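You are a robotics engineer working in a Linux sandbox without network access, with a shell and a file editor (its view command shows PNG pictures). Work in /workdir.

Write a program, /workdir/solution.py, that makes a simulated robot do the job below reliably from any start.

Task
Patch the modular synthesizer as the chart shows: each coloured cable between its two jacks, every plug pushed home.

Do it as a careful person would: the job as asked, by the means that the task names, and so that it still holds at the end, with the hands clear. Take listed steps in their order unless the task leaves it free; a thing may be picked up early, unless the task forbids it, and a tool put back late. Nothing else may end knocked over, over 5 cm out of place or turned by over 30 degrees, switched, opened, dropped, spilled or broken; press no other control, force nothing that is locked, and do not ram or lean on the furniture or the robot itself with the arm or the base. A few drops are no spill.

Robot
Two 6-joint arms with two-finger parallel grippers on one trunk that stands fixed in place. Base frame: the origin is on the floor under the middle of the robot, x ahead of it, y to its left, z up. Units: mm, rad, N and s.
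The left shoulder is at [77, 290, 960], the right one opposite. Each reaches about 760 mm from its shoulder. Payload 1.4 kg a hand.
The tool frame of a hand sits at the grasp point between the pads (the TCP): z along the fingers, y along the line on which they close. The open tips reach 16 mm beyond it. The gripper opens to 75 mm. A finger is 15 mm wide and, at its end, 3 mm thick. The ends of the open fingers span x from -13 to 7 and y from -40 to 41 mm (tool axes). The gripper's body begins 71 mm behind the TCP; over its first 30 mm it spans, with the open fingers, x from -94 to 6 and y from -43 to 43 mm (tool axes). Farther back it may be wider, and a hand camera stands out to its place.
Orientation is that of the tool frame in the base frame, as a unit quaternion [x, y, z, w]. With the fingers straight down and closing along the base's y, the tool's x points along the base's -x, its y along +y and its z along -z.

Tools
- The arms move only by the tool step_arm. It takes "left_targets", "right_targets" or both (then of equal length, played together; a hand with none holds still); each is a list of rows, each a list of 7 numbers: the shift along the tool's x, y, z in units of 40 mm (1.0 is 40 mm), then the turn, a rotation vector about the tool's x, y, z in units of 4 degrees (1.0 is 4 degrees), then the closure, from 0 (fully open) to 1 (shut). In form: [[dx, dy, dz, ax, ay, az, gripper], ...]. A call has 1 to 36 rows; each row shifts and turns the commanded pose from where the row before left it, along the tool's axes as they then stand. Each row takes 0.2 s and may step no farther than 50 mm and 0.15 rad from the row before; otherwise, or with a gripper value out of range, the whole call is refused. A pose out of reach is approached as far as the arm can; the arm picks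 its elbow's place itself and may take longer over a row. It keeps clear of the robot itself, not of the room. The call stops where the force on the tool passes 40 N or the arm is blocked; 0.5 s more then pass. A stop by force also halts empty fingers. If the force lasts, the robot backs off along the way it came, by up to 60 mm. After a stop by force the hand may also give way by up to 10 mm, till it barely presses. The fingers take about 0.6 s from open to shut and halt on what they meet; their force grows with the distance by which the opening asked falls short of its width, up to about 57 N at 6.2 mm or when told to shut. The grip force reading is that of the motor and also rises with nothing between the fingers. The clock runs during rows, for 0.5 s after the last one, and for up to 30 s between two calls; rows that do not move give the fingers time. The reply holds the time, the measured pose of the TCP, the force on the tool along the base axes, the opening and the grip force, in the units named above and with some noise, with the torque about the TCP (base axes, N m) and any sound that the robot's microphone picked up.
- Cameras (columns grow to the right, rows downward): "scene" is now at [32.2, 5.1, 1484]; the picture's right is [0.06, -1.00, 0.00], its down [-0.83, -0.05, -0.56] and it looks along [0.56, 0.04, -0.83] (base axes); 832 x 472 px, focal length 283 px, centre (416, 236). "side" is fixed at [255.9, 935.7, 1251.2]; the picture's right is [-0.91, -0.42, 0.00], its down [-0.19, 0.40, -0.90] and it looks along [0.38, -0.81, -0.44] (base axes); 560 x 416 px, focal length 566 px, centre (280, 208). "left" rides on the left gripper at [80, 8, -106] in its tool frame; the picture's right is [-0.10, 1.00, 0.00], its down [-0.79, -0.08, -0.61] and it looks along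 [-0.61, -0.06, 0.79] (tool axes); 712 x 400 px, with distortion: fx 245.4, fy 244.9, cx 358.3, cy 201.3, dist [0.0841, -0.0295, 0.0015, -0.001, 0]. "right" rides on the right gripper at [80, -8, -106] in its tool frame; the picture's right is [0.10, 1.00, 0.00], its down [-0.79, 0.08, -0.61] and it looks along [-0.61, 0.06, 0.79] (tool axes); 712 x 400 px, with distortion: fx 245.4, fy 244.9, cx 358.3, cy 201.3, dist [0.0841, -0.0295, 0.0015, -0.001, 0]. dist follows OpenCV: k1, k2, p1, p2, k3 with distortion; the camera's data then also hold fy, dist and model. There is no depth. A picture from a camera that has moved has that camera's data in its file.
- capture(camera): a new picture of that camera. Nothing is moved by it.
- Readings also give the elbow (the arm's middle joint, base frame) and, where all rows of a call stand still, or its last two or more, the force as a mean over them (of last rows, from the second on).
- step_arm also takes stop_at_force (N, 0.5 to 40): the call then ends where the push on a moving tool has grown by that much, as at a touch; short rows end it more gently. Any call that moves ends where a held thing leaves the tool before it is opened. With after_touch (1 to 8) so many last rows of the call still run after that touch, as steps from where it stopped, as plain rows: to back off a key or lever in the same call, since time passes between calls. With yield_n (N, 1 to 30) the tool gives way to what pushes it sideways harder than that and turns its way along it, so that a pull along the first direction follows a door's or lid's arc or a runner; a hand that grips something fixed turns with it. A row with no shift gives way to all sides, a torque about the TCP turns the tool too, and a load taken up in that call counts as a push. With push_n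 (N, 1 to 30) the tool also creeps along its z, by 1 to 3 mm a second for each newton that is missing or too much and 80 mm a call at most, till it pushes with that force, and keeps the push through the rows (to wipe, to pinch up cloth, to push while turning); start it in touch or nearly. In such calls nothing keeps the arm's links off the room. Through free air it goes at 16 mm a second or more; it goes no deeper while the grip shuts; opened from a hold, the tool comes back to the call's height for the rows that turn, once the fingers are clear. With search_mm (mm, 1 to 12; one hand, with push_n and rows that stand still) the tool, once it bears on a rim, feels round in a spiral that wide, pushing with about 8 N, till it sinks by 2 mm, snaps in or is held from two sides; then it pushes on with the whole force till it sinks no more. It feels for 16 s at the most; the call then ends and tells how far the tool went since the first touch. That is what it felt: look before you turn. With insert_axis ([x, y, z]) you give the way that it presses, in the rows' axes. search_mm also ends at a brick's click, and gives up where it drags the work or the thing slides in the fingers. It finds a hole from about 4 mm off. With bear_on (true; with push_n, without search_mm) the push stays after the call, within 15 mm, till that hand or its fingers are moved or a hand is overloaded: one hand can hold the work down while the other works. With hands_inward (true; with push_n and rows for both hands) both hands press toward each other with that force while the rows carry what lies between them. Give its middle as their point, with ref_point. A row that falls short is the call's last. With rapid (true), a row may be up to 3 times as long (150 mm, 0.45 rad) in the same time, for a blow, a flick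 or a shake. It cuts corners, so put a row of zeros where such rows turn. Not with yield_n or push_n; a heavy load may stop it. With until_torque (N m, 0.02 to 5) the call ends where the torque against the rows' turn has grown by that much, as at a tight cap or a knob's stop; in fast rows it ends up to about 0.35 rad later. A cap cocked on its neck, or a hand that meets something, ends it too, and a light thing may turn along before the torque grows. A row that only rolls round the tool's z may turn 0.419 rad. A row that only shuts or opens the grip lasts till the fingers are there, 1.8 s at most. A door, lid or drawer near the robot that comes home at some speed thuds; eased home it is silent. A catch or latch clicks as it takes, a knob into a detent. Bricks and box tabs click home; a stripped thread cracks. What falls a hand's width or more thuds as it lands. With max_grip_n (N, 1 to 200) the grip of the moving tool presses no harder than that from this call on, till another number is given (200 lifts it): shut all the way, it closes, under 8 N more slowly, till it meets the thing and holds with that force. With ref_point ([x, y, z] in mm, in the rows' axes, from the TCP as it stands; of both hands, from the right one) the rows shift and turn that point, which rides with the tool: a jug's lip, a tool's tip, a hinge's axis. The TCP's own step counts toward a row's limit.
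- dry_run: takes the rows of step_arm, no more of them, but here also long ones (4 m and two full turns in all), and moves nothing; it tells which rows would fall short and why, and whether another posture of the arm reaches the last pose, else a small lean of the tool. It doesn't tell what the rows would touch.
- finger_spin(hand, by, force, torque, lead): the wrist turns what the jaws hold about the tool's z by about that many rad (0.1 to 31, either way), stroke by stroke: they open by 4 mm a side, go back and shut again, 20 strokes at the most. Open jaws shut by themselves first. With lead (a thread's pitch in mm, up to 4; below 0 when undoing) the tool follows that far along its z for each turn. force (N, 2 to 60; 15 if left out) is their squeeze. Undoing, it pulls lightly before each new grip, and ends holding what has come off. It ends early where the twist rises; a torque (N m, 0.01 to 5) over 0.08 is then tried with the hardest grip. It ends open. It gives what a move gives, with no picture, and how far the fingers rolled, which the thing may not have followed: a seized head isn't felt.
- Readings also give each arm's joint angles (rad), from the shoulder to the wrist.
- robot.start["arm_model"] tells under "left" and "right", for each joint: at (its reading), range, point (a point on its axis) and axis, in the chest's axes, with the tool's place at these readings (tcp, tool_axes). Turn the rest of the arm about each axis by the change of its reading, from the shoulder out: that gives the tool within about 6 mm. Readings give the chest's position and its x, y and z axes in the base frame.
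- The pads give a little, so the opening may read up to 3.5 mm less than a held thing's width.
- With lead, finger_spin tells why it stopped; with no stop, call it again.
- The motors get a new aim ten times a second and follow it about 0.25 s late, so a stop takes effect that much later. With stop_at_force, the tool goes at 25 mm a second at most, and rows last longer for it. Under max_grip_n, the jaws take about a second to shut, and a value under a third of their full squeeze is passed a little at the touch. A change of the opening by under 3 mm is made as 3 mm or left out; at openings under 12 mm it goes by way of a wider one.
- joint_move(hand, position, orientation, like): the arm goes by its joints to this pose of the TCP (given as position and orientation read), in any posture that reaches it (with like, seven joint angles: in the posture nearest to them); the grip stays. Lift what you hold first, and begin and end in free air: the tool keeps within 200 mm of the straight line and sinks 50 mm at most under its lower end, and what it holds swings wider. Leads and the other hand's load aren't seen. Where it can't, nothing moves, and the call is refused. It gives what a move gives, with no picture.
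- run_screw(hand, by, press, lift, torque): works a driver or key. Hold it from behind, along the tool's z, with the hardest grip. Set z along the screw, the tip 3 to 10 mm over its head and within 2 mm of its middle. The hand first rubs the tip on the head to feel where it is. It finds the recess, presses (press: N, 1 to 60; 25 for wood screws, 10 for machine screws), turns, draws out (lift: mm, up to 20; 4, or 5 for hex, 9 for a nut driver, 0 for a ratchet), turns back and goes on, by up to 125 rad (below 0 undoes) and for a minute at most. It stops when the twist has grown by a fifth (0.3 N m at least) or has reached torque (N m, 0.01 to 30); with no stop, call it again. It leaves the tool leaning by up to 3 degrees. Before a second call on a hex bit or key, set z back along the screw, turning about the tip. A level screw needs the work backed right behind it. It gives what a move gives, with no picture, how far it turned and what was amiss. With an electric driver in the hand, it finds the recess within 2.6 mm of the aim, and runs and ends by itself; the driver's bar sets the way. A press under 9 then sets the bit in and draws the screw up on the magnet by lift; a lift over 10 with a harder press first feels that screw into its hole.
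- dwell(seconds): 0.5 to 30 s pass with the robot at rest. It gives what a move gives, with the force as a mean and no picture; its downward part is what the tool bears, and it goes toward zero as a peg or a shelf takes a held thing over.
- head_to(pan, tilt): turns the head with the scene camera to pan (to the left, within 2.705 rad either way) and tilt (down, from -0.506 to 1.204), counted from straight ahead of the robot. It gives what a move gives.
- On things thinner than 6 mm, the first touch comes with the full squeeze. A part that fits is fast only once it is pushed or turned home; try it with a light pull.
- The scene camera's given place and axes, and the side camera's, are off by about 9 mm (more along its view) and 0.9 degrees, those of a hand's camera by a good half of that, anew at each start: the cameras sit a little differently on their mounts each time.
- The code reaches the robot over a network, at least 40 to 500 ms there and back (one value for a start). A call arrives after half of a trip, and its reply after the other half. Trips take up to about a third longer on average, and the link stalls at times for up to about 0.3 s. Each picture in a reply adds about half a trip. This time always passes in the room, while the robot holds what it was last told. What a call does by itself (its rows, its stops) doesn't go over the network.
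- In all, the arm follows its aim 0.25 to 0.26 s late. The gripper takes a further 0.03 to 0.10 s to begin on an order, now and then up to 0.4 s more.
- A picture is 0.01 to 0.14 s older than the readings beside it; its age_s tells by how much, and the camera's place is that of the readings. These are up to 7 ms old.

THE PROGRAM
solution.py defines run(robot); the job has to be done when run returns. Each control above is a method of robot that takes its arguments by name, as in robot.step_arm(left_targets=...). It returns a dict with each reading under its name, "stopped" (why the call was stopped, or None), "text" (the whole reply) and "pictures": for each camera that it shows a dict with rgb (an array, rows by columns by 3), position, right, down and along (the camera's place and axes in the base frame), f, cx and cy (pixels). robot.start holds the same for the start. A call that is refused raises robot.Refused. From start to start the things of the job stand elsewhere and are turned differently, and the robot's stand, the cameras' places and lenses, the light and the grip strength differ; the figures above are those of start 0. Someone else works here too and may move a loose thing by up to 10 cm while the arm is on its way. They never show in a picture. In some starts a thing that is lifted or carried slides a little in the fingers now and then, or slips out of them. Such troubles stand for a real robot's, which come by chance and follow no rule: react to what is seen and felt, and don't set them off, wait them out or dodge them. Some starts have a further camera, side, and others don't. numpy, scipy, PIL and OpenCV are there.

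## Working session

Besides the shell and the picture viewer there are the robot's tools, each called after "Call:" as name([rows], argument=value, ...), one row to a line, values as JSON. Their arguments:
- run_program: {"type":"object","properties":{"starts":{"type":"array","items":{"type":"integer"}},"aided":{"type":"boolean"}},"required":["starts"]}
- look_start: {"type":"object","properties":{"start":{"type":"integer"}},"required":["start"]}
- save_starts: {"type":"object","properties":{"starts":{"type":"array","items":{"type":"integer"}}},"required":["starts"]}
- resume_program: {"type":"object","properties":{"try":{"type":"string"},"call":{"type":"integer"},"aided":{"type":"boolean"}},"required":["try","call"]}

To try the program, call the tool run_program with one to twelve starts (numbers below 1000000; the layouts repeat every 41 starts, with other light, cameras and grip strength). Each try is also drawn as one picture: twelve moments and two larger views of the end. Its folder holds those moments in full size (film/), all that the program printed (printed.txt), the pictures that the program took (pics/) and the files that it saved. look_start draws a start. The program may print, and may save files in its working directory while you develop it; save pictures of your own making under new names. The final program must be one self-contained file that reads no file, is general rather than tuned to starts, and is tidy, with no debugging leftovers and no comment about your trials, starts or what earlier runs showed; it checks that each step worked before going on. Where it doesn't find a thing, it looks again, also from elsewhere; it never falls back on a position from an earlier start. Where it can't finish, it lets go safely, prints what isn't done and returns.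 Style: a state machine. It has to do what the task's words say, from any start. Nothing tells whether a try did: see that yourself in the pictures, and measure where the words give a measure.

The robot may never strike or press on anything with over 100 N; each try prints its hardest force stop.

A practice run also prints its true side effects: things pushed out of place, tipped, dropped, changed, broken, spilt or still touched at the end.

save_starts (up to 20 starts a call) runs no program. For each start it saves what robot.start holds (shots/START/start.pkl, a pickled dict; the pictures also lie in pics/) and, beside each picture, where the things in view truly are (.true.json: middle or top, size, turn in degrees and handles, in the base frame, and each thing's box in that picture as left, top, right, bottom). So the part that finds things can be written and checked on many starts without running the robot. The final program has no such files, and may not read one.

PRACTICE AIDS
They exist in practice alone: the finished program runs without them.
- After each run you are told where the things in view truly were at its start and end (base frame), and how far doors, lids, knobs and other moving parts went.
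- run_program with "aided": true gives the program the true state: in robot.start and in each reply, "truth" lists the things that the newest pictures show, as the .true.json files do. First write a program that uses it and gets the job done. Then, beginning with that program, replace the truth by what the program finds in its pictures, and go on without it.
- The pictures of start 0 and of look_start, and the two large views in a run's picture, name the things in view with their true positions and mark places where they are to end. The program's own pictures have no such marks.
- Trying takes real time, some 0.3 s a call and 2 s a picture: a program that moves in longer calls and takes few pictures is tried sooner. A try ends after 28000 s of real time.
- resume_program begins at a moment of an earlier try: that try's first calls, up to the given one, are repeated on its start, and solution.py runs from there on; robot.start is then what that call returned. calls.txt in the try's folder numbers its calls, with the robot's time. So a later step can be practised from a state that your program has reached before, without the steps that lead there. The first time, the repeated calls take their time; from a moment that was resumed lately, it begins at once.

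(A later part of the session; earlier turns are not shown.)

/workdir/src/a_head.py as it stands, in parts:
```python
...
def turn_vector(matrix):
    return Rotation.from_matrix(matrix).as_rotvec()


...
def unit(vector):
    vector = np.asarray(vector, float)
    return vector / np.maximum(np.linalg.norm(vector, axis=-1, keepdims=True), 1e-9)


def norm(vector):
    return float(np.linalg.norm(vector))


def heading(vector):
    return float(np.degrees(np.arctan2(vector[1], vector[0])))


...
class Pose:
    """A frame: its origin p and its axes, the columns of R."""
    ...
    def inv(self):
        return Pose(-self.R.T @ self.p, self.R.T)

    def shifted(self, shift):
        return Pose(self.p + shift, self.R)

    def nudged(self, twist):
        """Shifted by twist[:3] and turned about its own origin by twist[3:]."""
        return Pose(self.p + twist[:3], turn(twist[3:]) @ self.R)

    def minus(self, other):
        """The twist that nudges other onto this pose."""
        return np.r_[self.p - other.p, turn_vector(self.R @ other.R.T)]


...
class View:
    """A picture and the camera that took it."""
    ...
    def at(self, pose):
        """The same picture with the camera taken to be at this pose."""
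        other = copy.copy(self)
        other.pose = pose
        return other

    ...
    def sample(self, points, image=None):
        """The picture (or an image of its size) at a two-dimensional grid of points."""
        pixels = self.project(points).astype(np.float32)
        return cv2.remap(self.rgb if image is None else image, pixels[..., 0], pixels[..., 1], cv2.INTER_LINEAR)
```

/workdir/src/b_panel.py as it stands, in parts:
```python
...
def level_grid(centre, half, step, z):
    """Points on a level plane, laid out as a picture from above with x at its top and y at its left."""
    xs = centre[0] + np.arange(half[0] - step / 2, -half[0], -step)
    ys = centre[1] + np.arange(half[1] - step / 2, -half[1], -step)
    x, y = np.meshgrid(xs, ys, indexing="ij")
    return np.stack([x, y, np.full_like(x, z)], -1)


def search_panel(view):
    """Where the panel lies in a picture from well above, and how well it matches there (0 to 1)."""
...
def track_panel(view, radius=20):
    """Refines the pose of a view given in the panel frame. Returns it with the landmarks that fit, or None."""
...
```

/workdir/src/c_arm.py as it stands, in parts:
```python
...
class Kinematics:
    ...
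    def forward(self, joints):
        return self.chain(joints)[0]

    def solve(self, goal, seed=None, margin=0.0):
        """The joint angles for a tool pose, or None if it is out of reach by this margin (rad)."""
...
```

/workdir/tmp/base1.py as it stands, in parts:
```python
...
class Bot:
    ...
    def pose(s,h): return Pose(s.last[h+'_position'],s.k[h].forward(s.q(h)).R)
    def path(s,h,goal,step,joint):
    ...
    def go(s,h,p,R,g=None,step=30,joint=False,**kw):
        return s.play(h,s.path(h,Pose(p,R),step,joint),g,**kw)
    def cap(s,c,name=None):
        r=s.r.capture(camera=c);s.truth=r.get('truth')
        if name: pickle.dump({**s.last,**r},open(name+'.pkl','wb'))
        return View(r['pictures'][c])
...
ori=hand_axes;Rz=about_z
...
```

```bash
cd /workdir && cat tmp/base1.py tmp/ex.py tmp/mont.py; cat runs/011_start20/calls.txt | head -80
```

```text
import time,pickle
np.set_printoptions(precision=2,suppress=True,linewidth=200)
KEYS=('t:','left_','right_','chest','head','left joints','right joints')
def notes(r): return [l for l in r['text'].split('\n') if not l.startswith(KEYS)]
class Bot:
    def __init__(s,robot):
        s.r=robot;s.last=robot.start;H=('left','right')
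        s.k={h:Kinematics(robot.start['arm_model'][h],np.array([0,0,960.])) for h in H}
        s.cmd={h:s.pose(h) for h in H}
        s.g={h:0. if s.last[h+'_finger_gap']>74 else (1. if s.last[h+'_grasp_force']>10 else 1-s.last[h+'_finger_gap']/75) for h in H}
    def q(s,h): return np.array(s.last[h+'_joint angles'])[s.k[h].used]
    def pose(s,h): return Pose(s.last[h+'_position'],s.k[h].forward(s.q(h)).R)
    def path(s,h,goal,step,joint):
        a=s.cmd[h]
        if joint:
            q0=s.k[h].solve(a,s.q(h));q0=s.q(h) if q0 is None else q0
            q1=s.k[h].solve(goal,q0);assert q1 is not None,('unreachable',goal.p)
            P=[s.k[h].forward(q0+(q1-q0)*u) for u in np.linspace(0,1,11)]
            L=sum(max(norm(x.minus(y)[:3])/step,norm(x.minus(y)[3:])/.11) for x,y in zip(P,P[1:]));n=int(L)+1
            return [s.k[h].forward(q0+(q1-q0)*(i+1)/n) for i in range(n)]
        d=goal.minus(a);n=int(max(norm(d[:3])/step,norm(d[3:])/.12))+1
        return [a.nudged(d*(i+1)/n) for i in range(n)]
    def play(s,h,P,g=None,rest=0,quiet=False,**kw):
        if g is not None: s.g[h]=g
        rows=[]
        for x in P:
            d=s.cmd[h].inv()@x;rows.append([float(v) for v in (*(d.p/40),*(np.degrees(turn_vector(d.R))/4),s.g[h])]);s.cmd[h]=x
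        rows+=[[0,0,0,0,0,0,s.g[h]]]*rest;t0=time.time()
        while rows:
            s.last=s.r.step_arm(**{h+'_targets':rows[:36]},**kw);rows=rows[36:]
        d=s.pose(h).minus(s.cmd[h])
        if not quiet: print(h,'t',s.last['t'],'p',s.pose(h).p,'err',d[:3],np.degrees(d[3:]),'F',s.last[h+'_force'],'gap',s.last[h+'_finger_gap'],s.last[h+'_grasp_force'],notes(s.last),'w%.1f'%(time.time()-t0))
        if s.last['stopped']: s.cmd[h]=s.pose(h)
        return s.last
    def go(s,h,p,R,g=None,step=30,joint=False,**kw):
        return s.play(h,s.path(h,Pose(p,R),step,joint),g,**kw)
    def cap(s,c,name=None):
        r=s.r.capture(camera=c);s.truth=r.get('truth')
        if name: pickle.dump({**s.last,**r},open(name+'.pkl','wb'))
        return View(r['pictures'][c])
    def settle(s,h,p,n=3,tol=0.7):
        for i in range(n):
            e=p-s.pose(h).p
            if norm(e)<tol or norm(e)>15: break
            s.go(h,s.cmd[h].p+e*0.6,s.cmd[h].R,rest=1,quiet=True)
def plugs(tr,col): return [t for t in tr if t['name']==col+' mini plug']
def axis(t):
    y=np.radians(t['yaw']);a=np.radians(t['tilt']);return np.array([-np.sin(a)*np.sin(y),np.sin(a)*np.cos(y),np.cos(a)])
ori=hand_axes;Rz=about_z
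def tip_of(b,J,cam='side',col='green'):
    b.cap(cam)
    t=min(plugs(b.truth,col),key=lambda t:norm(t['centre']-J));a=axis(t);tip=t['centre']-25*a
    print('  tip-jack',tip-J,'tilt',t['tilt'],t['yaw'],a,b.last['left_moment'])
    return tip,a
def run(robot):
    b=Bot(robot)
    tr=robot.start['truth']
    P=sorted(plugs(tr,'green'),key=lambda t:-t['centre'][1])[1];print(P)
    b.go('right',[265,-350,976],ori(0,0))
    sy=-2
    sc=np.array([521,233,788])-Rz(sy)@[36,-132,0];S=Pose(sc,Rz(sy));print(sc)
    yaw=P['yaw']+90;c=np.array(P['centre']);ax=Rz(yaw)@[-1,0,0]
    R=ori(yaw,-27);g=c-ax*3
    tcp=g-R@[0,0,8]
    b.go('left',tcp+[0,0,120],ori(yaw,-10),0.6,joint=True)
    b.go('left',tcp+[0,0,25],R)
    r=b.go('left',tcp+[0,0,-12],R,step=3,stop_at_force=8)
    p=b.pose('left').p
    b.go('left',p,b.cmd['left'].R,1,rest=4)
    b.go('left',p+[0,0,60],ori(yaw,-15))
    assert b.last['left_finger_gap']>5
    J=S(JACKS['ENVELOPE GATE']);print('jack',J)
    R=ori(sy,63)
    b.go('left',np.r_[p[:2],880],R,joint=True)
    b.go('left',J+[0,0,75],R)
    for k,dz in enumerate((30,30,15,15,5,5,5)):
        v=b.cap('left','h%d'%k)
        r=track_panel(v.at(S.inv()@v.pose),30)
        if r: d=(S@r[0]).minus(v.pose);print('   track',d[:3],np.degrees(d[3:]),len(r[1]))
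        tip,a=tip_of(b,J)
        D=turn(np.cross(a,[0,0,1]))
        m=b.pose('left');R=D@m.R;p=J+[0,0,dz]+D@(m.p-tip)
        b.go('left',p,R,rest=2);b.settle('left',p)
    b.cap('left','pre');tip_of(b,J)
    c=b.cmd['left']
    for k in range(16):
        b.go('left',c.p-[0,0,3*(k+1)],c.R,rest=2);tip_of(b,J)
    b.cap('left','post')
import sys,cv2,numpy as np
def mont(files,out,cols,scale=1.0,crop=None):
    ims=[]
    for f in files:
        im=cv2.imread(f)
        if im is None: continue
        if crop: im=im[crop[1]:crop[3],crop[0]:crop[2]]
        im=cv2.resize(im,None,fx=scale,fy=scale,interpolation=cv2.INTER_CUBIC if scale>1 else cv2.INTER_AREA)
        cv2.putText(im,f[-32:],(4,14),0,0.45,(0,255,255),1)
        ims.append(im)
    h=max(i.shape[0] for i in ims);w=max(i.shape[1] for i in ims)
    rows=(len(ims)+cols-1)//cols
    M=np.zeros((rows*h,cols*w,3),np.uint8)
    for k,i in enumerate(ims):
        M[k//cols*h:k//cols*h+i.shape[0],k%cols*w:k%cols*w+i.shape[1]]=i
    cv2.imwrite(out,M)
if __name__=='__main__':
    mont(sys.argv[4:],sys.argv[1],int(sys.argv[2]),float(sys.argv[3]))
1 2.2 s step_arm
2 4.1 s step_arm
3 5.5 s step_arm
4 8.0 s step_arm
5 9.8 s step_arm
6 11.0 s step_arm
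7 14.2 s step_arm
8 16.5 s step_arm
9 16.6 s capture
10 16.9 s capture
11 18.1 s step_arm
12 19.1 s step_arm
13 20.1 s step_arm
14 21.1 s step_arm
15 21.2 s capture
16 21.5 s capture
17 22.8 s step_arm
18 23.7 s step_arm
19 24.7 s step_arm
20 24.8 s capture
21 25.1 s capture
22 25.9 s step_arm
23 26.9 s step_arm
24 27.8 s step_arm
25 28.8 s step_arm
26 28.9 s capture
27 29.1 s capture
28 29.9 s step_arm
29 30.9 s step_arm
30 31.9 s step_arm
31 32.9 s step_arm
32 32.9 s capture
33 33.2 s capture
34 34.4 s step_arm
35 35.6 s step_arm
36 36.6 s step_arm
37 37.5 s step_arm
38 37.6 s capture
39 37.8 s capture
40 39.0 s step_arm
41 40.0 s step_arm
42 41.0 s step_arm
43 41.9 s step_arm
44 42.0 s capture
45 42.3 s capture
46 43.5 s step_arm
47 44.5 s step_arm
48 45.4 s step_arm
49 46.4 s step_arm
50 46.5 s capture
51 46.6 s capture
52 47.8 s step_arm
53 47.9 s capture
54 49.1 s step_arm
55 49.2 s capture
56 50.4 s step_arm
57 50.4 s capture
58 51.6 s step_arm
59 51.8 s capture
60 53.0 s step_arm
61 53.0 s capture
62 54.2 s step_arm
63 54.3 s capture
64 55.5 s step_arm
65 55.6 s capture
66 56.8 s step_arm
67 56.9 s capture
68 58.0 s step_arm
69 58.2 s capture
70 59.0 s step_arm
71 59.1 s capture
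72 60.3 s step_arm
73 60.4 s capture
74 61.8 s step_arm
75 61.9 s capture
76 62.7 s step_arm
77 62.8 s capture
78 63.9 s step_arm
79 63.9 s capture
80 64.7 s step_arm
```

View /workdir/start0/pics/000_scene.png

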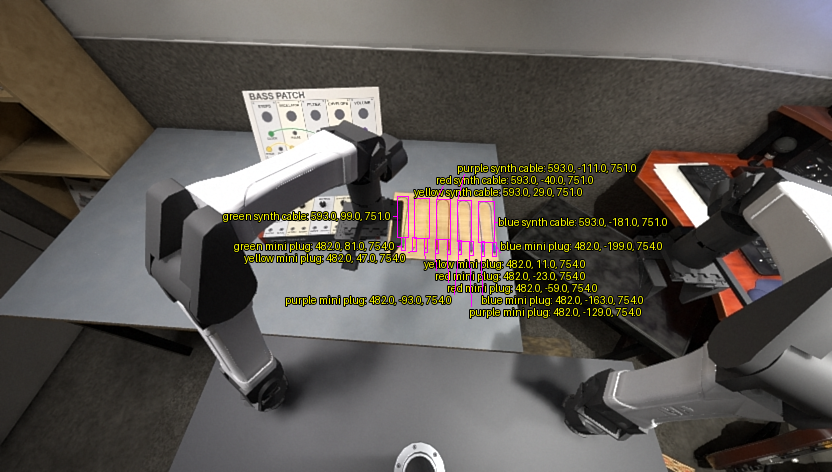

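View /workdir/start0/pics/000_side.png

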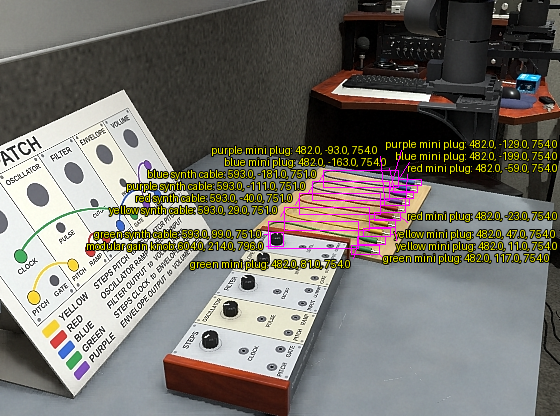

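```bash
cd /workdir && cat > tmp/lib.py <<'E'
import sys,pickle,json,glob,time
for f in ('a_head','b_panel','c_arm'): exec(open('/workdir/src/%s.py'%f).read())
np.set_printoptions(precision=2,suppress=True,linewidth=200)
def start(n): return pickle.load(open('/workdir/shots/%d/start.pkl'%n,'rb'))
def save(name,rgb): cv2.imwrite('/workdir/tmp/'+name,rgb[...,::-1] if rgb.ndim==3 else rgb)
E
cat > tmp/t2.py <<'E'
exec(open('/workdir/tmp/lib.py').read())
s=start(0)
for h in ('left','right'):
    for k,v in s['arm_model'][h].items(): print(h,k,v)
ims=[]
for n in (0,3,7,11,15,20,25,31):
    s=start(n);v=View(s['pictures']['scene'])
    g=level_grid((480,100),(400,650),2.5,740)
    im=v.sample(g).copy()
    for x in range(100,900,100):
        r=int((880-x)/2.5);im[r,::4]=(255,255,0);cv2.putText(im,str(x),(2,r-2),0,0.35,(255,255,0))
    for y in range(-500,750,100):
        c=int((750-y)/2.5);im[::4,c]=(255,255,0);cv2.putText(im,str(y),(c+2,315),0,0.35,(255,255,0))
    ims.append(im)
save('a.png',np.vstack([np.hstack(ims[i:i+2]) for i in range(0,8,2)]))
E
python3 tmp/t2.py; ls shots/0 shots/0/pics
```

```text
left at [0.54524, 0.28065, 0.0, 1.51407, 1.34111, 1.56364, 0.53459]
left range [[-2.58309, 3.01942], [-1.53589, 2.05949], [0.0, 0.0], [0.03491, 3.05433], [-1.53589, 1.53589], [0.03491, 3.10669], [-2.05949, 2.05949]]
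left point [[60.0, 300.0, -40.9], [77.1, 289.6, 0.0], [77.1, 289.6, 0.0], [139.6, 251.7, 253.7], [355.3, 120.9, 257.7], [389.4, 100.2, 184.0], [355.7, 120.3, 148.4]]
left axis [[0.0, 0.0, -1.0], [0.5187, 0.855, 0.0], [0.0, 0.0, 0.0], [0.5187, 0.855, 0.0], [0.5187, 0.855, 0.0], [0.855, -0.5187, 0.0057], [-0.0012, 0.009, 1.0]]
left slides [False, False, False, False, False, False, False]
left tcp [311.8, 119.6, 17.4]
left tool_axes [[-0.9999, 0.0107, -0.0013], [0.0107, 0.9999, -0.009], [0.0012, -0.009, -1.0]]
right at [-0.54803, 0.08692, 0.0, 1.75301, 1.31196, 1.57656, -0.53582]
right range [[-2.58309, 3.01942], [-1.53589, 2.05949], [0.0, 0.0], [0.03491, 3.05433], [-1.53589, 1.53589], [0.03491, 3.10669], [-2.05949, 2.05949]]
right point [[60.0, -300.0, -40.9], [77.1, -310.4, 0.0], [77.1, -310.4, 0.0], [96.6, -322.3, 263.0], [311.9, -453.7, 255.7], [344.9, -473.9, 181.3], [310.8, -453.3, 146.4]]
right axis [[0.0, 0.0, 1.0], [0.521, 0.8536, 0.0], [0.0, 0.0, 0.0], [0.521, 0.8536, 0.0], [0.521, 0.8536, 0.0], [-0.8535, 0.5209, 0.0104], [-0.0119, 0.0005, -0.9999]]
right slides [False, False, False, False, False, False, False]
right tcp [265.2, -452.7, 15.9]
right tool_axes [[-0.9999, 0.0121, 0.0119], [0.0121, 0.9999, 0.0003], [-0.0119, 0.0005, -0.9999]]
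shots/0:
pics
start.pkl

shots/0/pics:
000_left.json
000_left.png
000_left.true.json
000_right.json
000_right.png
000_right.true.json
000_scene.json
000_scene.png
000_scene.true.json
000_side.json
000_side.png
000_side.true.json
```

View /workdir/tmp/a.png

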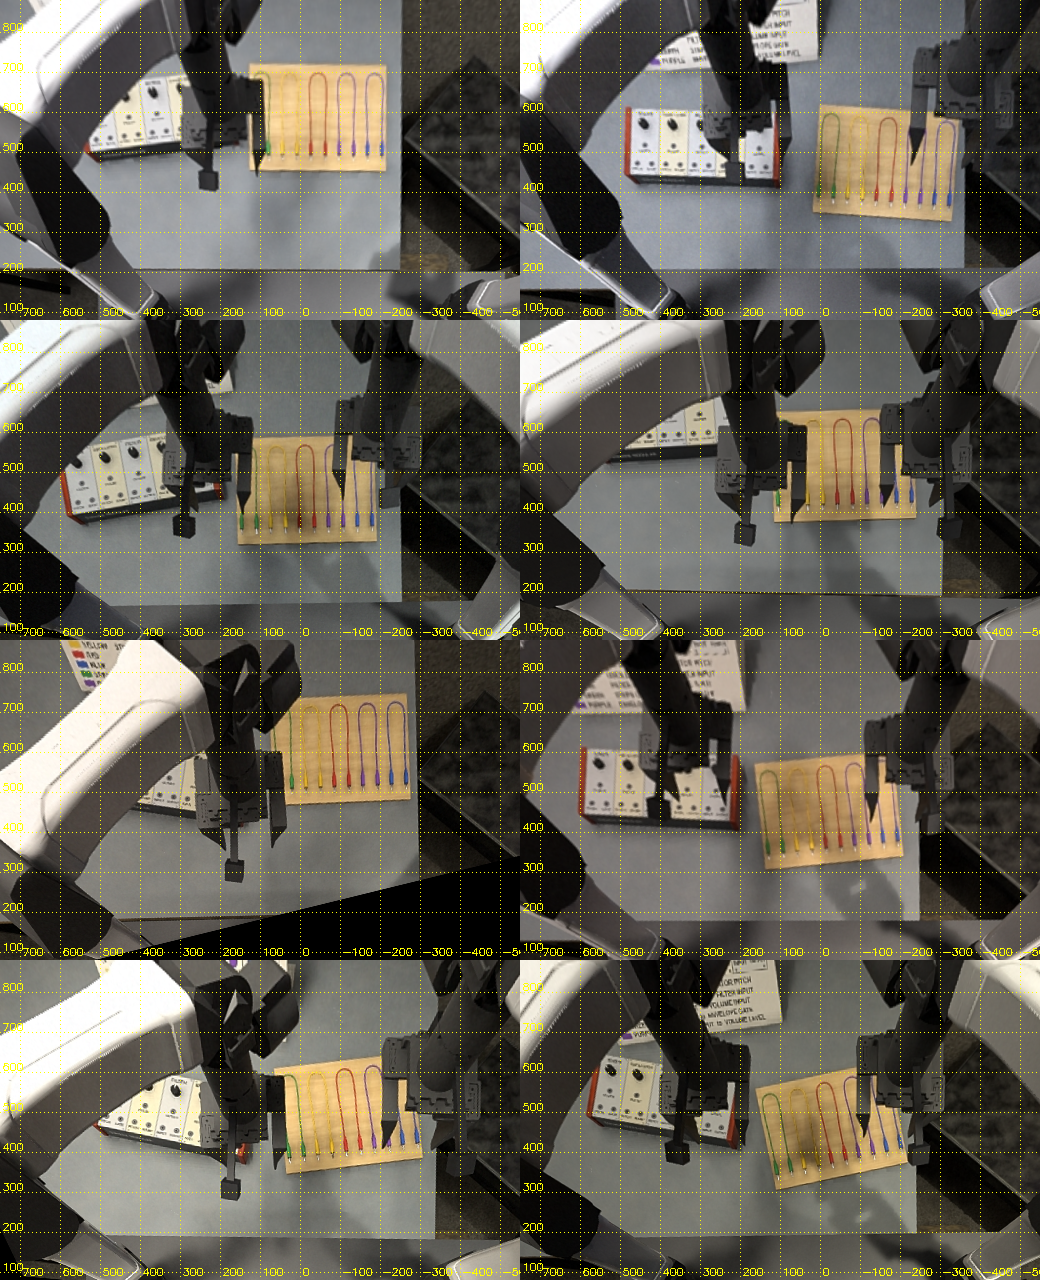

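```bash
cd /workdir && cat > tmp/ex_cal.py <<'E'
CAM={'left':np.array([80,8,-106.]),'right':np.array([80,-8,-106.])}
ALONG={'left':unit([-.61,-.06,.79]),'right':unit([-.61,.06,.79])}
HULL=np.array([[0,0,16],[105,0,-106],[80,0,-80],[-94,43,-71],[-94,-43,-71],[0,43,-71],[0,-43,-71],[-44,0,-200]],float)
def run(robot):
    b=Bot(robot)
    b.go('left',[250,450,1000],ori(30,0),1,joint=True);b.go('right',[265,-450,976],ori(0,0),1,joint=True)
    v=b.cap('scene','scene');S,sc=search_panel(v);print(S.p,heading(S.R[:,0]),sc)
    rng=np.random.default_rng(1)
    for h in ('left','right'):
        k=b.k[h];got=[]
        while len(got)<(26 if h=='left' else 16):
            R=ori(rng.uniform(-100,100),rng.uniform(-15,85),rng.uniform(-50,50))
            al=R@ALONG[h]
            if al[2]>-0.35: continue
            aim=S([rng.uniform(-40,40),rng.uniform(-90,90) if h=='left' else rng.uniform(-130,0),0])
            look=unit(al+R@[0,rng.uniform(-.5,.5),0]+rng.normal(0,.15,3))
            if look[2]>-0.45: continue
            cam=aim-look*rng.uniform(150,300)
            T=Pose(cam-R@CAM[h],R);P=T(HULL)
            if P[:,2].min()<860 or P[:,0].min()<230 or P[:,0].max()>S.p[0]+110: continue
            q=k.solve(T,None,0.08)
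            if q is None: continue
            got.append((T,q))
        cur=b.q(h)
        for n in range(len(got)):
            i=int(np.argmin([norm(q-cur) for T,q in got]));T,q=got.pop(i)
            low=min(k.forward(cur+(q-cur)*u)(HULL)[:,2].min() for u in np.linspace(0,1,11))
            if low<840: print('skip');continue
            cur=q
            b.go(h,T.p,T.R,joint=True,rest=3,quiet=True);b.cap(h,'%s%02d'%(h,n))
            if n%8==3:
                for j,d in enumerate(([0,0,25],[0,25,0],[-25,0,0])):
                    if k.solve(T.shifted(d),q,0.03) is None: continue
                    b.go(h,T.p+d,T.R,rest=2,quiet=True);b.go(h,T.p,T.R,rest=3,quiet=True);b.cap(h,'%s%02d_%d'%(h,n,j))
        if h=='left': b.go('left',b.cmd[h].p+[0,0,40],b.cmd[h].R,joint=True);b.go('left',[250,450,1000],ori(30,0),joint=True)
E
mk(){ cat src/a_head.py src/b_panel.py src/c_arm.py tmp/base1.py $1 > solution.py; }; mk tmp/ex_cal.py
```

```text
(no output)
```

Call:
run_program(starts=[20,3])

```text
start 20: the program ran to its end; ended at 162 s after 134 calls; force stops 0; side effects: none; picture: runs/012_start20/film.png
truly, at the start (base frame, mm): yellow synth cable middle [478.0, 45.0, 751.0]; yellow mini plug middle [366.0, 52.0, 754.0], turned -84.0 degrees; yellow mini plug middle [370.0, 16.0, 754.0], turned -84.0 degrees; red synth cable middle [485.0, -25.0, 751.0]; red mini plug middle [373.0, -18.0, 754.0], turned -84.0 degrees; red mini plug middle [377.0, -54.0, 754.0], turned -84.0 degrees; blue synth cable middle [499.0, -164.0, 751.0]; blue mini plug middle [387.0, -157.0, 754.0], turned -84.0 degrees; blue mini plug middle [391.0, -193.0, 754.0], turned -84.0 degrees; green synth cable middle [472.0, 114.0, 751.0]; green mini plug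 middle [359.0, 121.0, 754.0], turned -84.0 degrees; green mini plug middle [363.0, 86.0, 754.0], turned -84.0 degrees; purple synth cable middle [492.0, -94.0, 751.0]; purple mini plug middle [380.0, -88.0, 754.0], turned -84.0 degrees; purple mini plug middle [384.0, -123.0, 754.0], turned -84.0 degrees; modular gain knob middle [521.0, 233.0, 796.0], turned to 218.0 degrees (shut 0.0, open 270.0)
truly, at the end (base frame, mm): yellow synth cable middle [478.0, 45.0, 751.0]; yellow mini plug middle [366.0, 52.0, 754.0], turned -84.0 degrees; yellow mini plug middle [370.0, 16.0, 754.0], turned -84.0 degrees; red synth cable middle [485.0, -25.0, 751.0]; red mini plug middle [373.0, -18.0, 754.0], turned -84.0 degrees; red mini plug middle [377.0, -54.0, 754.0], turned -84.0 degrees; blue synth cable middle [499.0, -164.0, 751.0]; blue mini plug middle [387.0, -157.0, 754.0], turned -84.0 degrees; blue mini plug middle [391.0, -193.0, 754.0], turned -84.0 degrees; green synth cable middle [472.0, 114.0, 751.0]; green mini plug middle [359.0, 121.0, 754.0], turned -84.0 degrees; green mini plug middle [363.0, 86.0, 754.0], turned -84.0 degrees; purple synth cable middle [492.0, -94.0, 751.0]; purple mini plug middle [380.0, -88.0, 754.0], turned -84.0 degrees; purple mini plug middle [384.0, -123.0, 754.0], turned -84.0 degrees; modular gain knob middle [521.0, 233.0, 796.0], turned to 218.0 degrees (shut 0.0, open 270.0)
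truly, parts that move: modular gain knob turns from 0 (shut) to 270 (open) degrees: 218 at the start, 218 to 218 on the way, 218 at the end; modular tune knob turns from 0 (shut) to 270 (open) degrees: 107 at the start, 107 to 107 on the way, 107 at the end; modular decay knob turns from 0 (shut) to 270 (open) degrees: 181 at the start, 181 to 181 on the way, 181 at the end; modular tempo knob turns from 0 (shut) to 270 (open) degrees: 70 at the start, 70 to 70 on the way, 70 at the end; modular cutoff knob turns from 0 (shut) to 270 (open) degrees: 144 at the start, 144 to 144 on the way, 144 at the end
left t 2.6 p [250.7 452.7 999.5] err [ 0.7  2.7 -0.5] [0.61 0.05 0.78] F [1.2, 1.7, 0.3] gap 0.0 43.6 [] w0.5
right t 5.6 p [ 263.9 -447.9  974.3] err [-1.1  2.1 -1.7] [ 0.1   0.76 -1.21] F [2.0, -2.0, 0.2] gap 0.0 41.1 [] w0.6
[486.26 378.05 788.  ] -2.0 0.7740830183029175
left t 95.8 p [469.2 331.  933.8] err [2.39 1.59 1.33] [ 0.41 -1.34 -0.5 ] F [0.9, 0.1, -1.7] gap 0.0 44.9 [] w0.2
left t 98.8 p [255.1 450.6 997.3] err [ 5.1  0.6 -2.7] [-0.11 -1.19  1.8 ] F [-0.2, 0.5, -1.7] gap 0.0 44.7 [] w0.6

start 3: the program ran to its end; ended at 199 s after 134 calls; force stops 0; side effects: none; picture: runs/012_start3/film.png
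truly, at the start (base frame, mm): yellow synth cable middle [476.0, -87.0, 751.0]; yellow mini plug middle [367.0, -61.0, 754.0], turned -94.0 degrees; yellow mini plug middle [364.0, -97.0, 754.0], turned -94.0 degrees; red synth cable middle [471.0, -157.0, 751.0]; red mini plug middle [361.0, -131.0, 754.0], turned -94.0 degrees; red mini plug middle [359.0, -167.0, 754.0], turned -94.0 degrees; blue synth cable middle [461.0, -297.0, 751.0]; blue mini plug middle [351.0, -271.0, 754.0], turned -94.0 degrees; blue mini plug middle [349.0, -307.0, 754.0], turned -94.0 degrees; green synth cable middle [481.0, -18.0, 751.0]; green mini plug middle [372.0, 8.0, 754.0], turned -94.0 degrees; green mini plug middle [369.0, -27.0, 754.0], turned -94.0 degrees; purple synth cable middle [466.0, -227.0, 751.0]; purple mini plug middle [356.0, -201.0, 754.0], turned -94.0 degrees; purple mini plug middle [354.0, -237.0, 754.0], turned -94.0 degrees; modular gain knob middle [499.0, 143.0, 796.0], turned to 218.0 degrees (shut 0.0, open 270.0)
truly, at the end (base frame, mm): yellow synth cable middle [476.0, -87.0, 751.0]; yellow mini plug middle [367.0, -61.0, 754.0], turned -94.0 degrees; yellow mini plug middle [364.0, -97.0, 754.0], turned -94.0 degrees; red synth cable middle [471.0, -157.0, 751.0]; red mini plug middle [361.0, -131.0, 754.0], turned -94.0 degrees; red mini plug middle [359.0, -167.0, 754.0], turned -94.0 degrees; blue synth cable middle [461.0, -297.0, 751.0]; blue mini plug middle [351.0, -271.0, 754.0], turned -94.0 degrees; blue mini plug middle [349.0, -307.0, 754.0], turned -94.0 degrees; green synth cable middle [481.0, -18.0, 751.0]; green mini plug middle [372.0, 8.0, 754.0], turned -94.0 degrees; green mini plug middle [369.0, -27.0, 754.0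], turned -94.0 degrees; purple synth cable middle [466.0, -227.0, 751.0]; purple mini plug middle [356.0, -201.0, 754.0], turned -94.0 degrees; purple mini plug middle [354.0, -237.0, 754.0], turned -94.0 degrees; modular gain knob middle [499.0, 143.0, 796.0], turned to 218.0 degrees (shut 0.0, open 270.0)
truly, parts that move: modular gain knob turns from 0 (shut) to 270 (open) degrees: 218 at the start, 218 to 218 on the way, 218 at the end; modular tempo knob turns from 0 (shut) to 270 (open) degrees: 70 at the start, 70 to 70 on the way, 70 at the end; modular tune knob turns from 0 (shut) to 270 (open) degrees: 107 at the start, 107 to 107 on the way, 107 at the end; modular cutoff knob turns from 0 (shut) to 270 (open) degrees: 144 at the start, 144 to 144 on the way, 144 at the end; modular decay knob turns from 0 (shut) to 270 (open) degrees: 181 at the start, 181 to 181 on the way, 181 at the end
left t 3.3 p [ 253.   448.5 1001.4] err [ 3.  -1.5  1.4] [ 0.22 -0.09  1.  ] F [1.6, 0.9, 0.6] gap 0.0 44.6 [] w0.7
right t 6.4 p [ 262.4 -450.2  976.3] err [-2.6 -0.2  0.3] [-0.2   0.8  -1.31] F [1.7, -1.8, 0.4] gap 0.0 35.7 [] w0.6
[490.18 275.35 788.  ] -2.0 0.8899486064910889
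left t 123.5 p [472.2 226.3 934.9] err [ 1.48 -0.42  2.43] [-0.08 -1.46 -0.79] F [0.0, 0.3, -0.5] gap 0.0 44.5 [] w0.3
left t 126.8 p [252.9 451.6 999.4] err [ 2.9  1.6 -0.6] [ 0.33 -1.29  1.97] F [-0.2, 1.3, -1.2] gap 0.0 44.6 [] w0.6
```

```bash
cd /workdir && cat > tmp/cal2.py <<'E'
exec(open('/workdir/tmp/lib.py').read())
import os
run=sys.argv[1];n=int(run.split('start')[1]);st=start(n%41)
sc=pickle.load(open(run+'/scene.pkl','rb'));S,_=search_panel(View(sc['pictures']['scene']))
out=[]
for h in ('left','right'):
    fs=sorted(glob.glob(run+'/%s*.pkl'%h));E=Pose();prev=None
    for rnd in range(2):
      res=[]
      for f in fs:
        d=pickle.load(open(f,'rb'));v=View(d['pictures'][h])
        guess=v.pose@E
        r=track_panel(v.at(S.inv()@guess),40 if rnd==0 else 25)
        if r and len(r[1])>=7: res.append((f,d,v,r))
      # fit S and E
      def mis(x):
        S2=S.nudged(x[:6]*[1,1,0,0,0,.01]);E2=Pose().nudged(x[6:]*[1,1,1,.01,.01,.01])
        return np.r_[np.concatenate([(S2@r[0]).minus(v.pose@E2)*[1,1,1,150,150,150] for f,d,v,r in res]),x*0.01]
      x=least_squares(mis,np.zeros(12),loss='soft_l1',f_scale=3).x
      if h=='left': S=S.nudged(x[:6]*[1,1,0,0,0,.01])
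      E=Pose().nudged(x[6:]*[1,1,1,.01,.01,.01])
    print(h,len(res),len(fs),S.p,heading(S.R[:,0]),E.p,np.degrees(turn_vector(E.R)))
    for f,d,v,r in res:
        e=(S@r[0]).minus(v.pose);q=np.array(d[h+'_joint angles'])[[0,1,3,4,5,6]]
        print(os.path.basename(f)[:-4].ljust(10),len(r[1]),'q',q,'world',e[:3],np.degrees(e[3:]))
        out.append(dict(h=h,f=f,q=q,read=v.pose,cam=r[0],marks=r[1]))
pickle.dump((S,[{**o,'read':(o['read'].p,o['read'].R),'cam':(o['cam'].p,o['cam'].R)} for o in out]),open(run+'/cal.pk','wb'))
E
python3 tmp/cal2.py runs/012_start20; python3 tmp/cal2.py runs/012_start3
```

```text
left 31 35 [495.95 371.11 788.  ] -2.900487157507082 [ 6.11 -1.41  9.49] [0.1  0.21 3.67]
left00     18 q [-0.26  0.41  1.72  0.82  1.85  0.26] world [ 4.14 10.56 -8.33] [ 2.7  -0.23 -2.16]
left01     17 q [-0.31  0.58  1.44  1.25  1.39  0.57] world [ -0.95   5.37 -17.1 ] [ 2.83 -1.48 -3.42]
left02     16 q [-0.49  0.78  1.25  1.12  1.02  0.38] world [  3.37   1.12 -17.1 ] [ 3.19 -1.05 -2.9 ]
left03     20 q [-0.55  0.68  1.41  1.35  0.86 -0.23] world [  5.53   0.58 -17.06] [ 3.4  -1.73 -3.87]
left03_0   20 q [-0.55  0.67  1.41  1.36  0.86 -0.24] world [  5.16   0.96 -16.37] [ 3.33 -1.72 -3.73]
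left03_1   20 q [-0.55  0.68  1.41  1.36  0.86 -0.26] world [  4.57   1.69 -17.19] [ 3.23 -1.76 -3.64]
left03_2   20 q [-0.55  0.67  1.42  1.34  0.86 -0.25] world [  4.1    2.3  -16.63] [ 3.4  -1.9  -3.49]
left04     21 q [-0.55  0.45  1.58  1.19  1.09 -0.89] world [10.    2.81 -9.21] [ 3.3  -0.92 -3.15]
left05     22 q [-0.27  0.68  1.23  1.15  1.52 -0.43] world [ 7.79  3.6  -9.26] [ 2.92 -1.02 -2.75]
left06     19 q [ 0.06  0.56  1.33  1.23  1.66 -0.32] world [ 6.34  3.24 -9.43] [ 2.59 -1.89 -2.88]
left07     22 q [-0.48  0.85  0.97  1.27  1.69 -0.74] world [ 8.44  4.42 -7.98] [ 2.81 -0.05 -2.54]
left08     16 q [-0.17  0.86  0.99  1.44  1.54 -1.2 ] world [ 7.15 -3.07 -6.31] [ 2.81 -2.15 -3.29]
left09     14 q [-0.59  0.86  0.97  1.32  1.29 -1.75] world [ 8.76 -2.31 -4.31] [ 3.41 -0.59 -2.56]
left10     19 q [-0.46  0.83  1.07  1.15  1.16 -1.77] world [ 9.56 -5.84 -2.69] [ 3.64 -0.97 -2.34]
left12     17 q [-0.41  0.39  1.89  0.06  1.28 -1.75] world [ 6.58 -6.2   3.15] [ 3.55 -1.01  0.2 ]
left13     22 q [-0.5   0.26  2.05  0.01  1.28 -1.44] world [ 9.53 -2.91  2.74] [ 3.48 -0.29  0.06]
left14     20 q [-0.45  0.08  2.27  0.16  1.53 -0.99] world [ 8.88  3.81 -0.02] [ 3.35 -0.14 -0.51]
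left15     12 q [-0.1   0.13  2.2   0.46  1.81 -1.02] world [ 6.79  1.8  -2.17] [ 3.16 -1.28 -1.49]
left16     19 q [-0.3   0.2   2.06  0.52  1.76 -0.62] world [ 8.56  4.82 -3.86] [ 3.35 -0.46 -1.75]
left17     20 q [ 0.14  0.31  1.96  0.67  2.18 -0.37] world [ 6.2   4.98 -4.04] [ 2.89 -1.4  -1.83]
left18     17 q [ 0.32  0.05  2.33  0.27  2.14 -0.6 ] world [ 6.59  2.99 -0.1 ] [ 2.97 -1.93 -0.83]
left19     15 q [ 0.41  0.01  2.55  0.05  2.25 -0.94] world [4.46 1.4  1.33] [ 2.88 -2.09 -0.56]
left19_0   15 q [ 0.41  0.01  2.55  0.05  2.25 -0.94] world [4.75 1.21 1.55] [ 2.86 -2.12 -0.6 ]
left19_1   15 q [ 0.41  0.    2.56  0.03  2.25 -0.95] world [4.59 0.69 1.74] [ 2.89 -2.1  -0.62]
left19_2   15 q [ 0.41  0.01  2.56  0.05  2.27 -0.93] world [4.73 0.39 1.63] [ 2.93 -2.13 -0.84]
left20     21 q [0.38 0.31 1.8  1.16 2.3  0.63] world [ 5.87 10.41 -7.03] [ 2.06 -1.9  -2.76]
left21     19 q [0.11 0.74 1.28 1.19 2.23 0.48] world [ 4.9  10.1  -7.23] [ 2.48 -1.11 -2.33]
left22     18 q [0.06 0.72 1.25 1.44 1.94 0.68] world [  1.61   9.53 -12.7 ] [ 1.92 -1.12 -3.51]
left23     15 q [-0.25  0.66  1.27  0.82  1.36  1.36] world [  3.59   1.12 -15.71] [ 3.25 -0.77 -1.88]
left24     13 q [-0.3   0.62  1.37  0.73  1.27  1.32] world [  3.77   1.1  -15.82] [ 3.44 -0.96 -1.44]
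left25     15 q [-0.29  0.18  2.23  0.13  1.29  1.36] world [  4.2    5.21 -12.04] [ 3.31 -1.11 -0.85]
right 21 22 [495.95 371.11 788.  ] -2.900487157507082 [-0.15 -2.88  1.68] [ 1.42 -1.73 -1.43]
right01    17 q [ 1.08  0.94  0.84  0.59  2.05 -0.81] world [ 6.31 -2.52 -5.54] [-2.38  1.36 -0.21]
right02    7 q [ 0.99  1.08  0.77  0.67  2.25 -0.59] world [ 6.99 -4.84 -2.43] [-1.87  1.47 -0.29]
right03    17 q [0.96 0.98 0.87 0.69 1.44 1.12] world [ 4.82 -1.16 -2.93] [-2.18  2.01  0.32]
right03_0  17 q [0.96 0.98 0.87 0.7  1.44 1.12] world [ 5.13 -1.36 -2.99] [-2.15  1.87  0.28]
right03_1  17 q [0.96 0.98 0.86 0.7  1.44 1.14] world [ 5.28 -1.11 -2.82] [-2.21  1.97  0.14]
right03_2  18 q [0.96 0.97 0.88 0.68 1.44 1.14] world [ 6.77 -1.95 -1.72] [-2.02  1.86 -0.02]
right04    19 q [0.82 1.02 0.91 0.57 1.4  1.11] world [ 5.71 -2.92 -0.42] [-1.72  2.17  0.  ]
right05    19 q [0.83 1.01 1.04 0.34 1.25 1.13] world [ 6.49 -4.09 -2.5 ] [-2.03  2.02  0.2 ]
right06    14 q [0.75 1.08 0.91 0.33 1.19 1.27] world [ 7.11 -4.   -0.28] [-1.7   2.12  0.29]
right07    18 q [0.89 1.11 0.87 0.35 1.19 1.28] world [ 5.58 -2.3  -2.06] [-2.04  1.82  0.6 ]
right08    21 q [0.93 1.14 0.69 0.45 1.39 1.61] world [ 8.63 -1.83 -3.92] [-1.93  1.77  0.54]
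right09    15 q [0.88 1.04 0.85 0.5  1.48 1.66] world [ 7.56 -0.5  -4.45] [-1.99  2.14  0.29]
right10    19 q [0.95 1.04 0.78 0.53 1.55 1.66] world [ 6.23 -0.18 -3.78] [-1.78  2.05  0.59]
right11    15 q [1.   1.01 0.92 0.54 1.81 1.65] world [ 7.41 -0.72 -6.27] [-1.9   2.17  0.12]
right11_0  14 q [1.   1.   0.92 0.55 1.81 1.65] world [ 6.77 -0.73 -4.68] [-1.8   2.11  0.17]
right11_1  13 q [1.   1.01 0.91 0.55 1.82 1.65] world [ 6.3   0.09 -6.68] [-1.96  2.07  0.14]
right11_2  13 q [1.   1.   0.92 0.52 1.82 1.65] world [ 7.19 -0.07 -4.89] [-1.95  1.94  0.02]
right12    16 q [0.94 0.97 0.9  0.68 1.3  1.55] world [ 6.92  0.91 -1.44] [-2.05  2.3   0.16]
right13    20 q [0.92 1.07 0.69 0.93 1.36 1.61] world [ 7.87  0.84 -0.48] [-1.58  2.13  0.05]
right14    13 q [0.86 1.19 0.6  0.75 1.47 1.71] world [ 7.44 -0.12 -1.94] [-1.64  2.15  0.23]
right15    18 q [0.84 1.24 0.55 0.64 1.17 1.19] world [ 5.16 -2.27 -1.02] [-1.93  2.    0.43]
left 35 35 [467.14 274.27 788.  ] -2.3084581513590856 [-6.23 -3.43 -3.37] [-0.26  2.56 -2.67]
left00     21 q [-0.28  0.26  1.82  0.99  1.11 -0.59] world [-7.04 -3.24  1.92] [-0.27  1.56  3.45]
left01     23 q [-0.02  0.46  1.67  0.9   1.27 -0.04] world [-6.13 -5.3   2.03] [0.19 0.91 3.42]
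left02     22 q [-0.04  0.63  1.32  1.11  1.54 -0.18] world [-6.52 -6.05  0.61] [ 0.05 -0.16  3.58]
left03     22 q [-0.26  0.69  1.24  1.18  1.7  -0.53] world [-6.04 -4.32  1.09] [ 0.23 -0.71  3.81]
left03_0   21 q [-0.26  0.69  1.25  1.19  1.7  -0.53] world [-6.33 -4.85  1.48] [ 0.33 -0.62  3.7 ]
left03_1   21 q [-0.26  0.7   1.24  1.19  1.7  -0.55] world [-5.85 -5.09  0.57] [ 0.31 -0.51  3.5 ]
left03_2   21 q [-0.26  0.69  1.26  1.18  1.7  -0.55] world [-6.65 -3.82  1.26] [ 0.32 -0.72  3.71]
left04     17 q [ 0.05  0.83  1.03  1.41  1.51 -0.97] world [-6.88  0.56  2.56] [ 0.87 -0.3   3.58]
left05     16 q [ 0.03  0.64  1.38  1.41  1.19 -0.79] world [-5.71  0.23  2.42] [1.44 0.9  2.95]
left06     20 q [-0.37  0.63  1.35  1.11  1.29 -1.53] world [-7.5   2.43  0.12] [-0.5   1.12  3.67]
left07     20 q [-0.24  0.66  1.37  0.93  1.19 -1.54] world [-6.8   2.51 -1.89] [-0.81  1.51  3.36]
left08     10 q [-0.11  0.33  1.82  0.79  1.74 -1.38] world [-7.93  4.36 -0.44] [-0.97 -0.8   3.52]
left09     18 q [ 0.24  0.2   2.11  0.6   1.91 -0.7 ] world [-7.68  1.25 -1.29] [-1.13 -1.28  3.09]
left10     19 q [ 0.02  0.18  2.08  0.59  1.85 -0.31] world [-6.28 -2.55 -2.37] [-0.83 -1.23  3.21]
left11     20 q [-0.11 -0.01  2.36  0.21  1.75 -0.69] world [-6.99 -2.43 -3.61] [-1.89 -0.99  3.  ]
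left11_0   20 q [-0.11 -0.01  2.36  0.2   1.75 -0.69] world [-7.   -2.01 -3.27] [-1.89 -1.05  3.02]
left11_1   20 q [-0.11 -0.    2.35  0.19  1.73 -0.71] world [-6.88 -1.48 -3.86] [-1.99 -0.96  2.97]
left11_2   20 q [-0.11 -0.02  2.36  0.2   1.73 -0.71] world [-7.32 -1.22 -3.36] [-1.93 -0.95  3.14]
left12     21 q [-0.22  0.14  2.21 -0.07  1.5  -1.23] world [-5.54  1.06 -5.23] [-3.   -0.1   2.34]
left13     18 q [-0.15  0.29  2.03 -0.05  1.47 -1.56] world [-5.99  5.34 -4.54] [-3.04  0.24  2.67]
left14     17 q [ 0.72  0.25  2.23  0.39  2.37 -0.57] world [-6.38  4.65 -2.72] [-2.23 -1.85  2.04]
left15     15 q [ 0.61  0.26  2.06  0.52  2.25 -0.29] world [-7.76  1.74 -4.22] [-1.9  -2.03  2.36]
left16     21 q [ 0.42  0.47  1.72  0.95  2.22 -0.03] world [-7.55 -1.37 -2.85] [-0.66 -2.83  2.65]
left17     18 q [0.02 0.41 1.73 0.91 1.91 0.55] world [-1.74 -6.84 -1.97] [ 0.24 -1.27  3.32]
left18     18 q [-0.05  0.5   1.56  1.15  1.36  0.83] world [ 1.01 -7.98  1.37] [1.23 0.47 3.34]
left19     15 q [-0.02  0.54  1.56  0.71  1.12  0.7 ] world [-1.5  -6.24  2.96] [-0.28  1.63  3.63]
left19_0   14 q [-0.02  0.55  1.55  0.71  1.12  0.7 ] world [-1.71 -7.63  2.95] [-0.24  1.7   3.48]
left19_1   14 q [-0.02  0.55  1.57  0.71  1.1   0.68] world [-1.81 -7.27  2.41] [-0.26  1.83  3.31]
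left19_2   13 q [-0.02  0.54  1.57  0.69  1.1   0.69] world [-1.45 -6.85  3.22] [-0.28  1.76  3.47]
left20     16 q [-0.27  0.61  1.56  0.85  1.03  0.64] world [ 0.76 -6.73  4.04] [-0.11  1.95  3.4 ]
left21     21 q [-0.31  0.47  1.73  1.02  0.81  0.09] world [-2.6  -5.38  3.52] [0.16 2.31 2.55]
left22     18 q [ 0.29  0.66  1.17  1.32  1.67 -0.06] world [-8.34 -3.38  0.23] [ 0.04 -1.09  3.47]
left23     17 q [-0.02  0.6   1.37  0.75  1.45  1.57] world [ 6.12 -5.81  0.79] [-0.63  1.16  3.64]
left24     16 q [-0.08  0.54  1.5   0.61  1.37  1.53] world [ 6.78 -4.84  1.53] [-1.01  1.46  3.79]
left25     16 q [0.04 0.15 2.28 0.05 1.48 1.62] world [ 4.32 -4.23  3.04] [-1.56  0.8   3.38]
right 8 22 [467.14 274.27 788.  ] -2.3084581513590856 [-7.04 -8.76 11.55] [ 1.18  0.72 -2.66]
right00    10 q [ 0.72  0.81  1.18  0.65  1.49 -0.89] world [ -9.05  20.97 -18.17] [-1.59  4.57 -4.52]
right03    9 q [ 0.92  0.94  1.07  0.52  2.06 -0.68] world [-6.   15.53 -3.57] [-3.08 -1.84 -3.15]
right03_0  7 q [ 0.91  0.95  1.05  0.55  2.06 -0.67] world [-5.01 14.54 -2.66] [-2.9  -1.3  -2.92]
right03_2  9 q [ 0.91  0.94  1.07  0.52  2.08 -0.66] world [-8.06 13.51 -4.33] [-2.43 -2.46 -3.37]
right04    23 q [ 0.69  1.    0.72  0.99  1.78 -0.25] world [ -2.36  -7.98 -10.2 ] [-1.27  3.9  -4.45]
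right05    19 q [0.89 0.79 1.19 0.68 1.8  0.04] world [ -1.87  -7.53 -11.52] [-2.14  3.87 -4.07]
right07    10 q [0.69 0.85 1.28 0.36 1.07 1.04] world [ -1.19  29.46 -14.2 ] [-1.49  1.14 -2.67]
right13    15 q [1.03 0.99 0.76 0.79 1.77 1.77] world [ 23.1   59.7  -20.42] [-2.49  3.86 -3.77]
```

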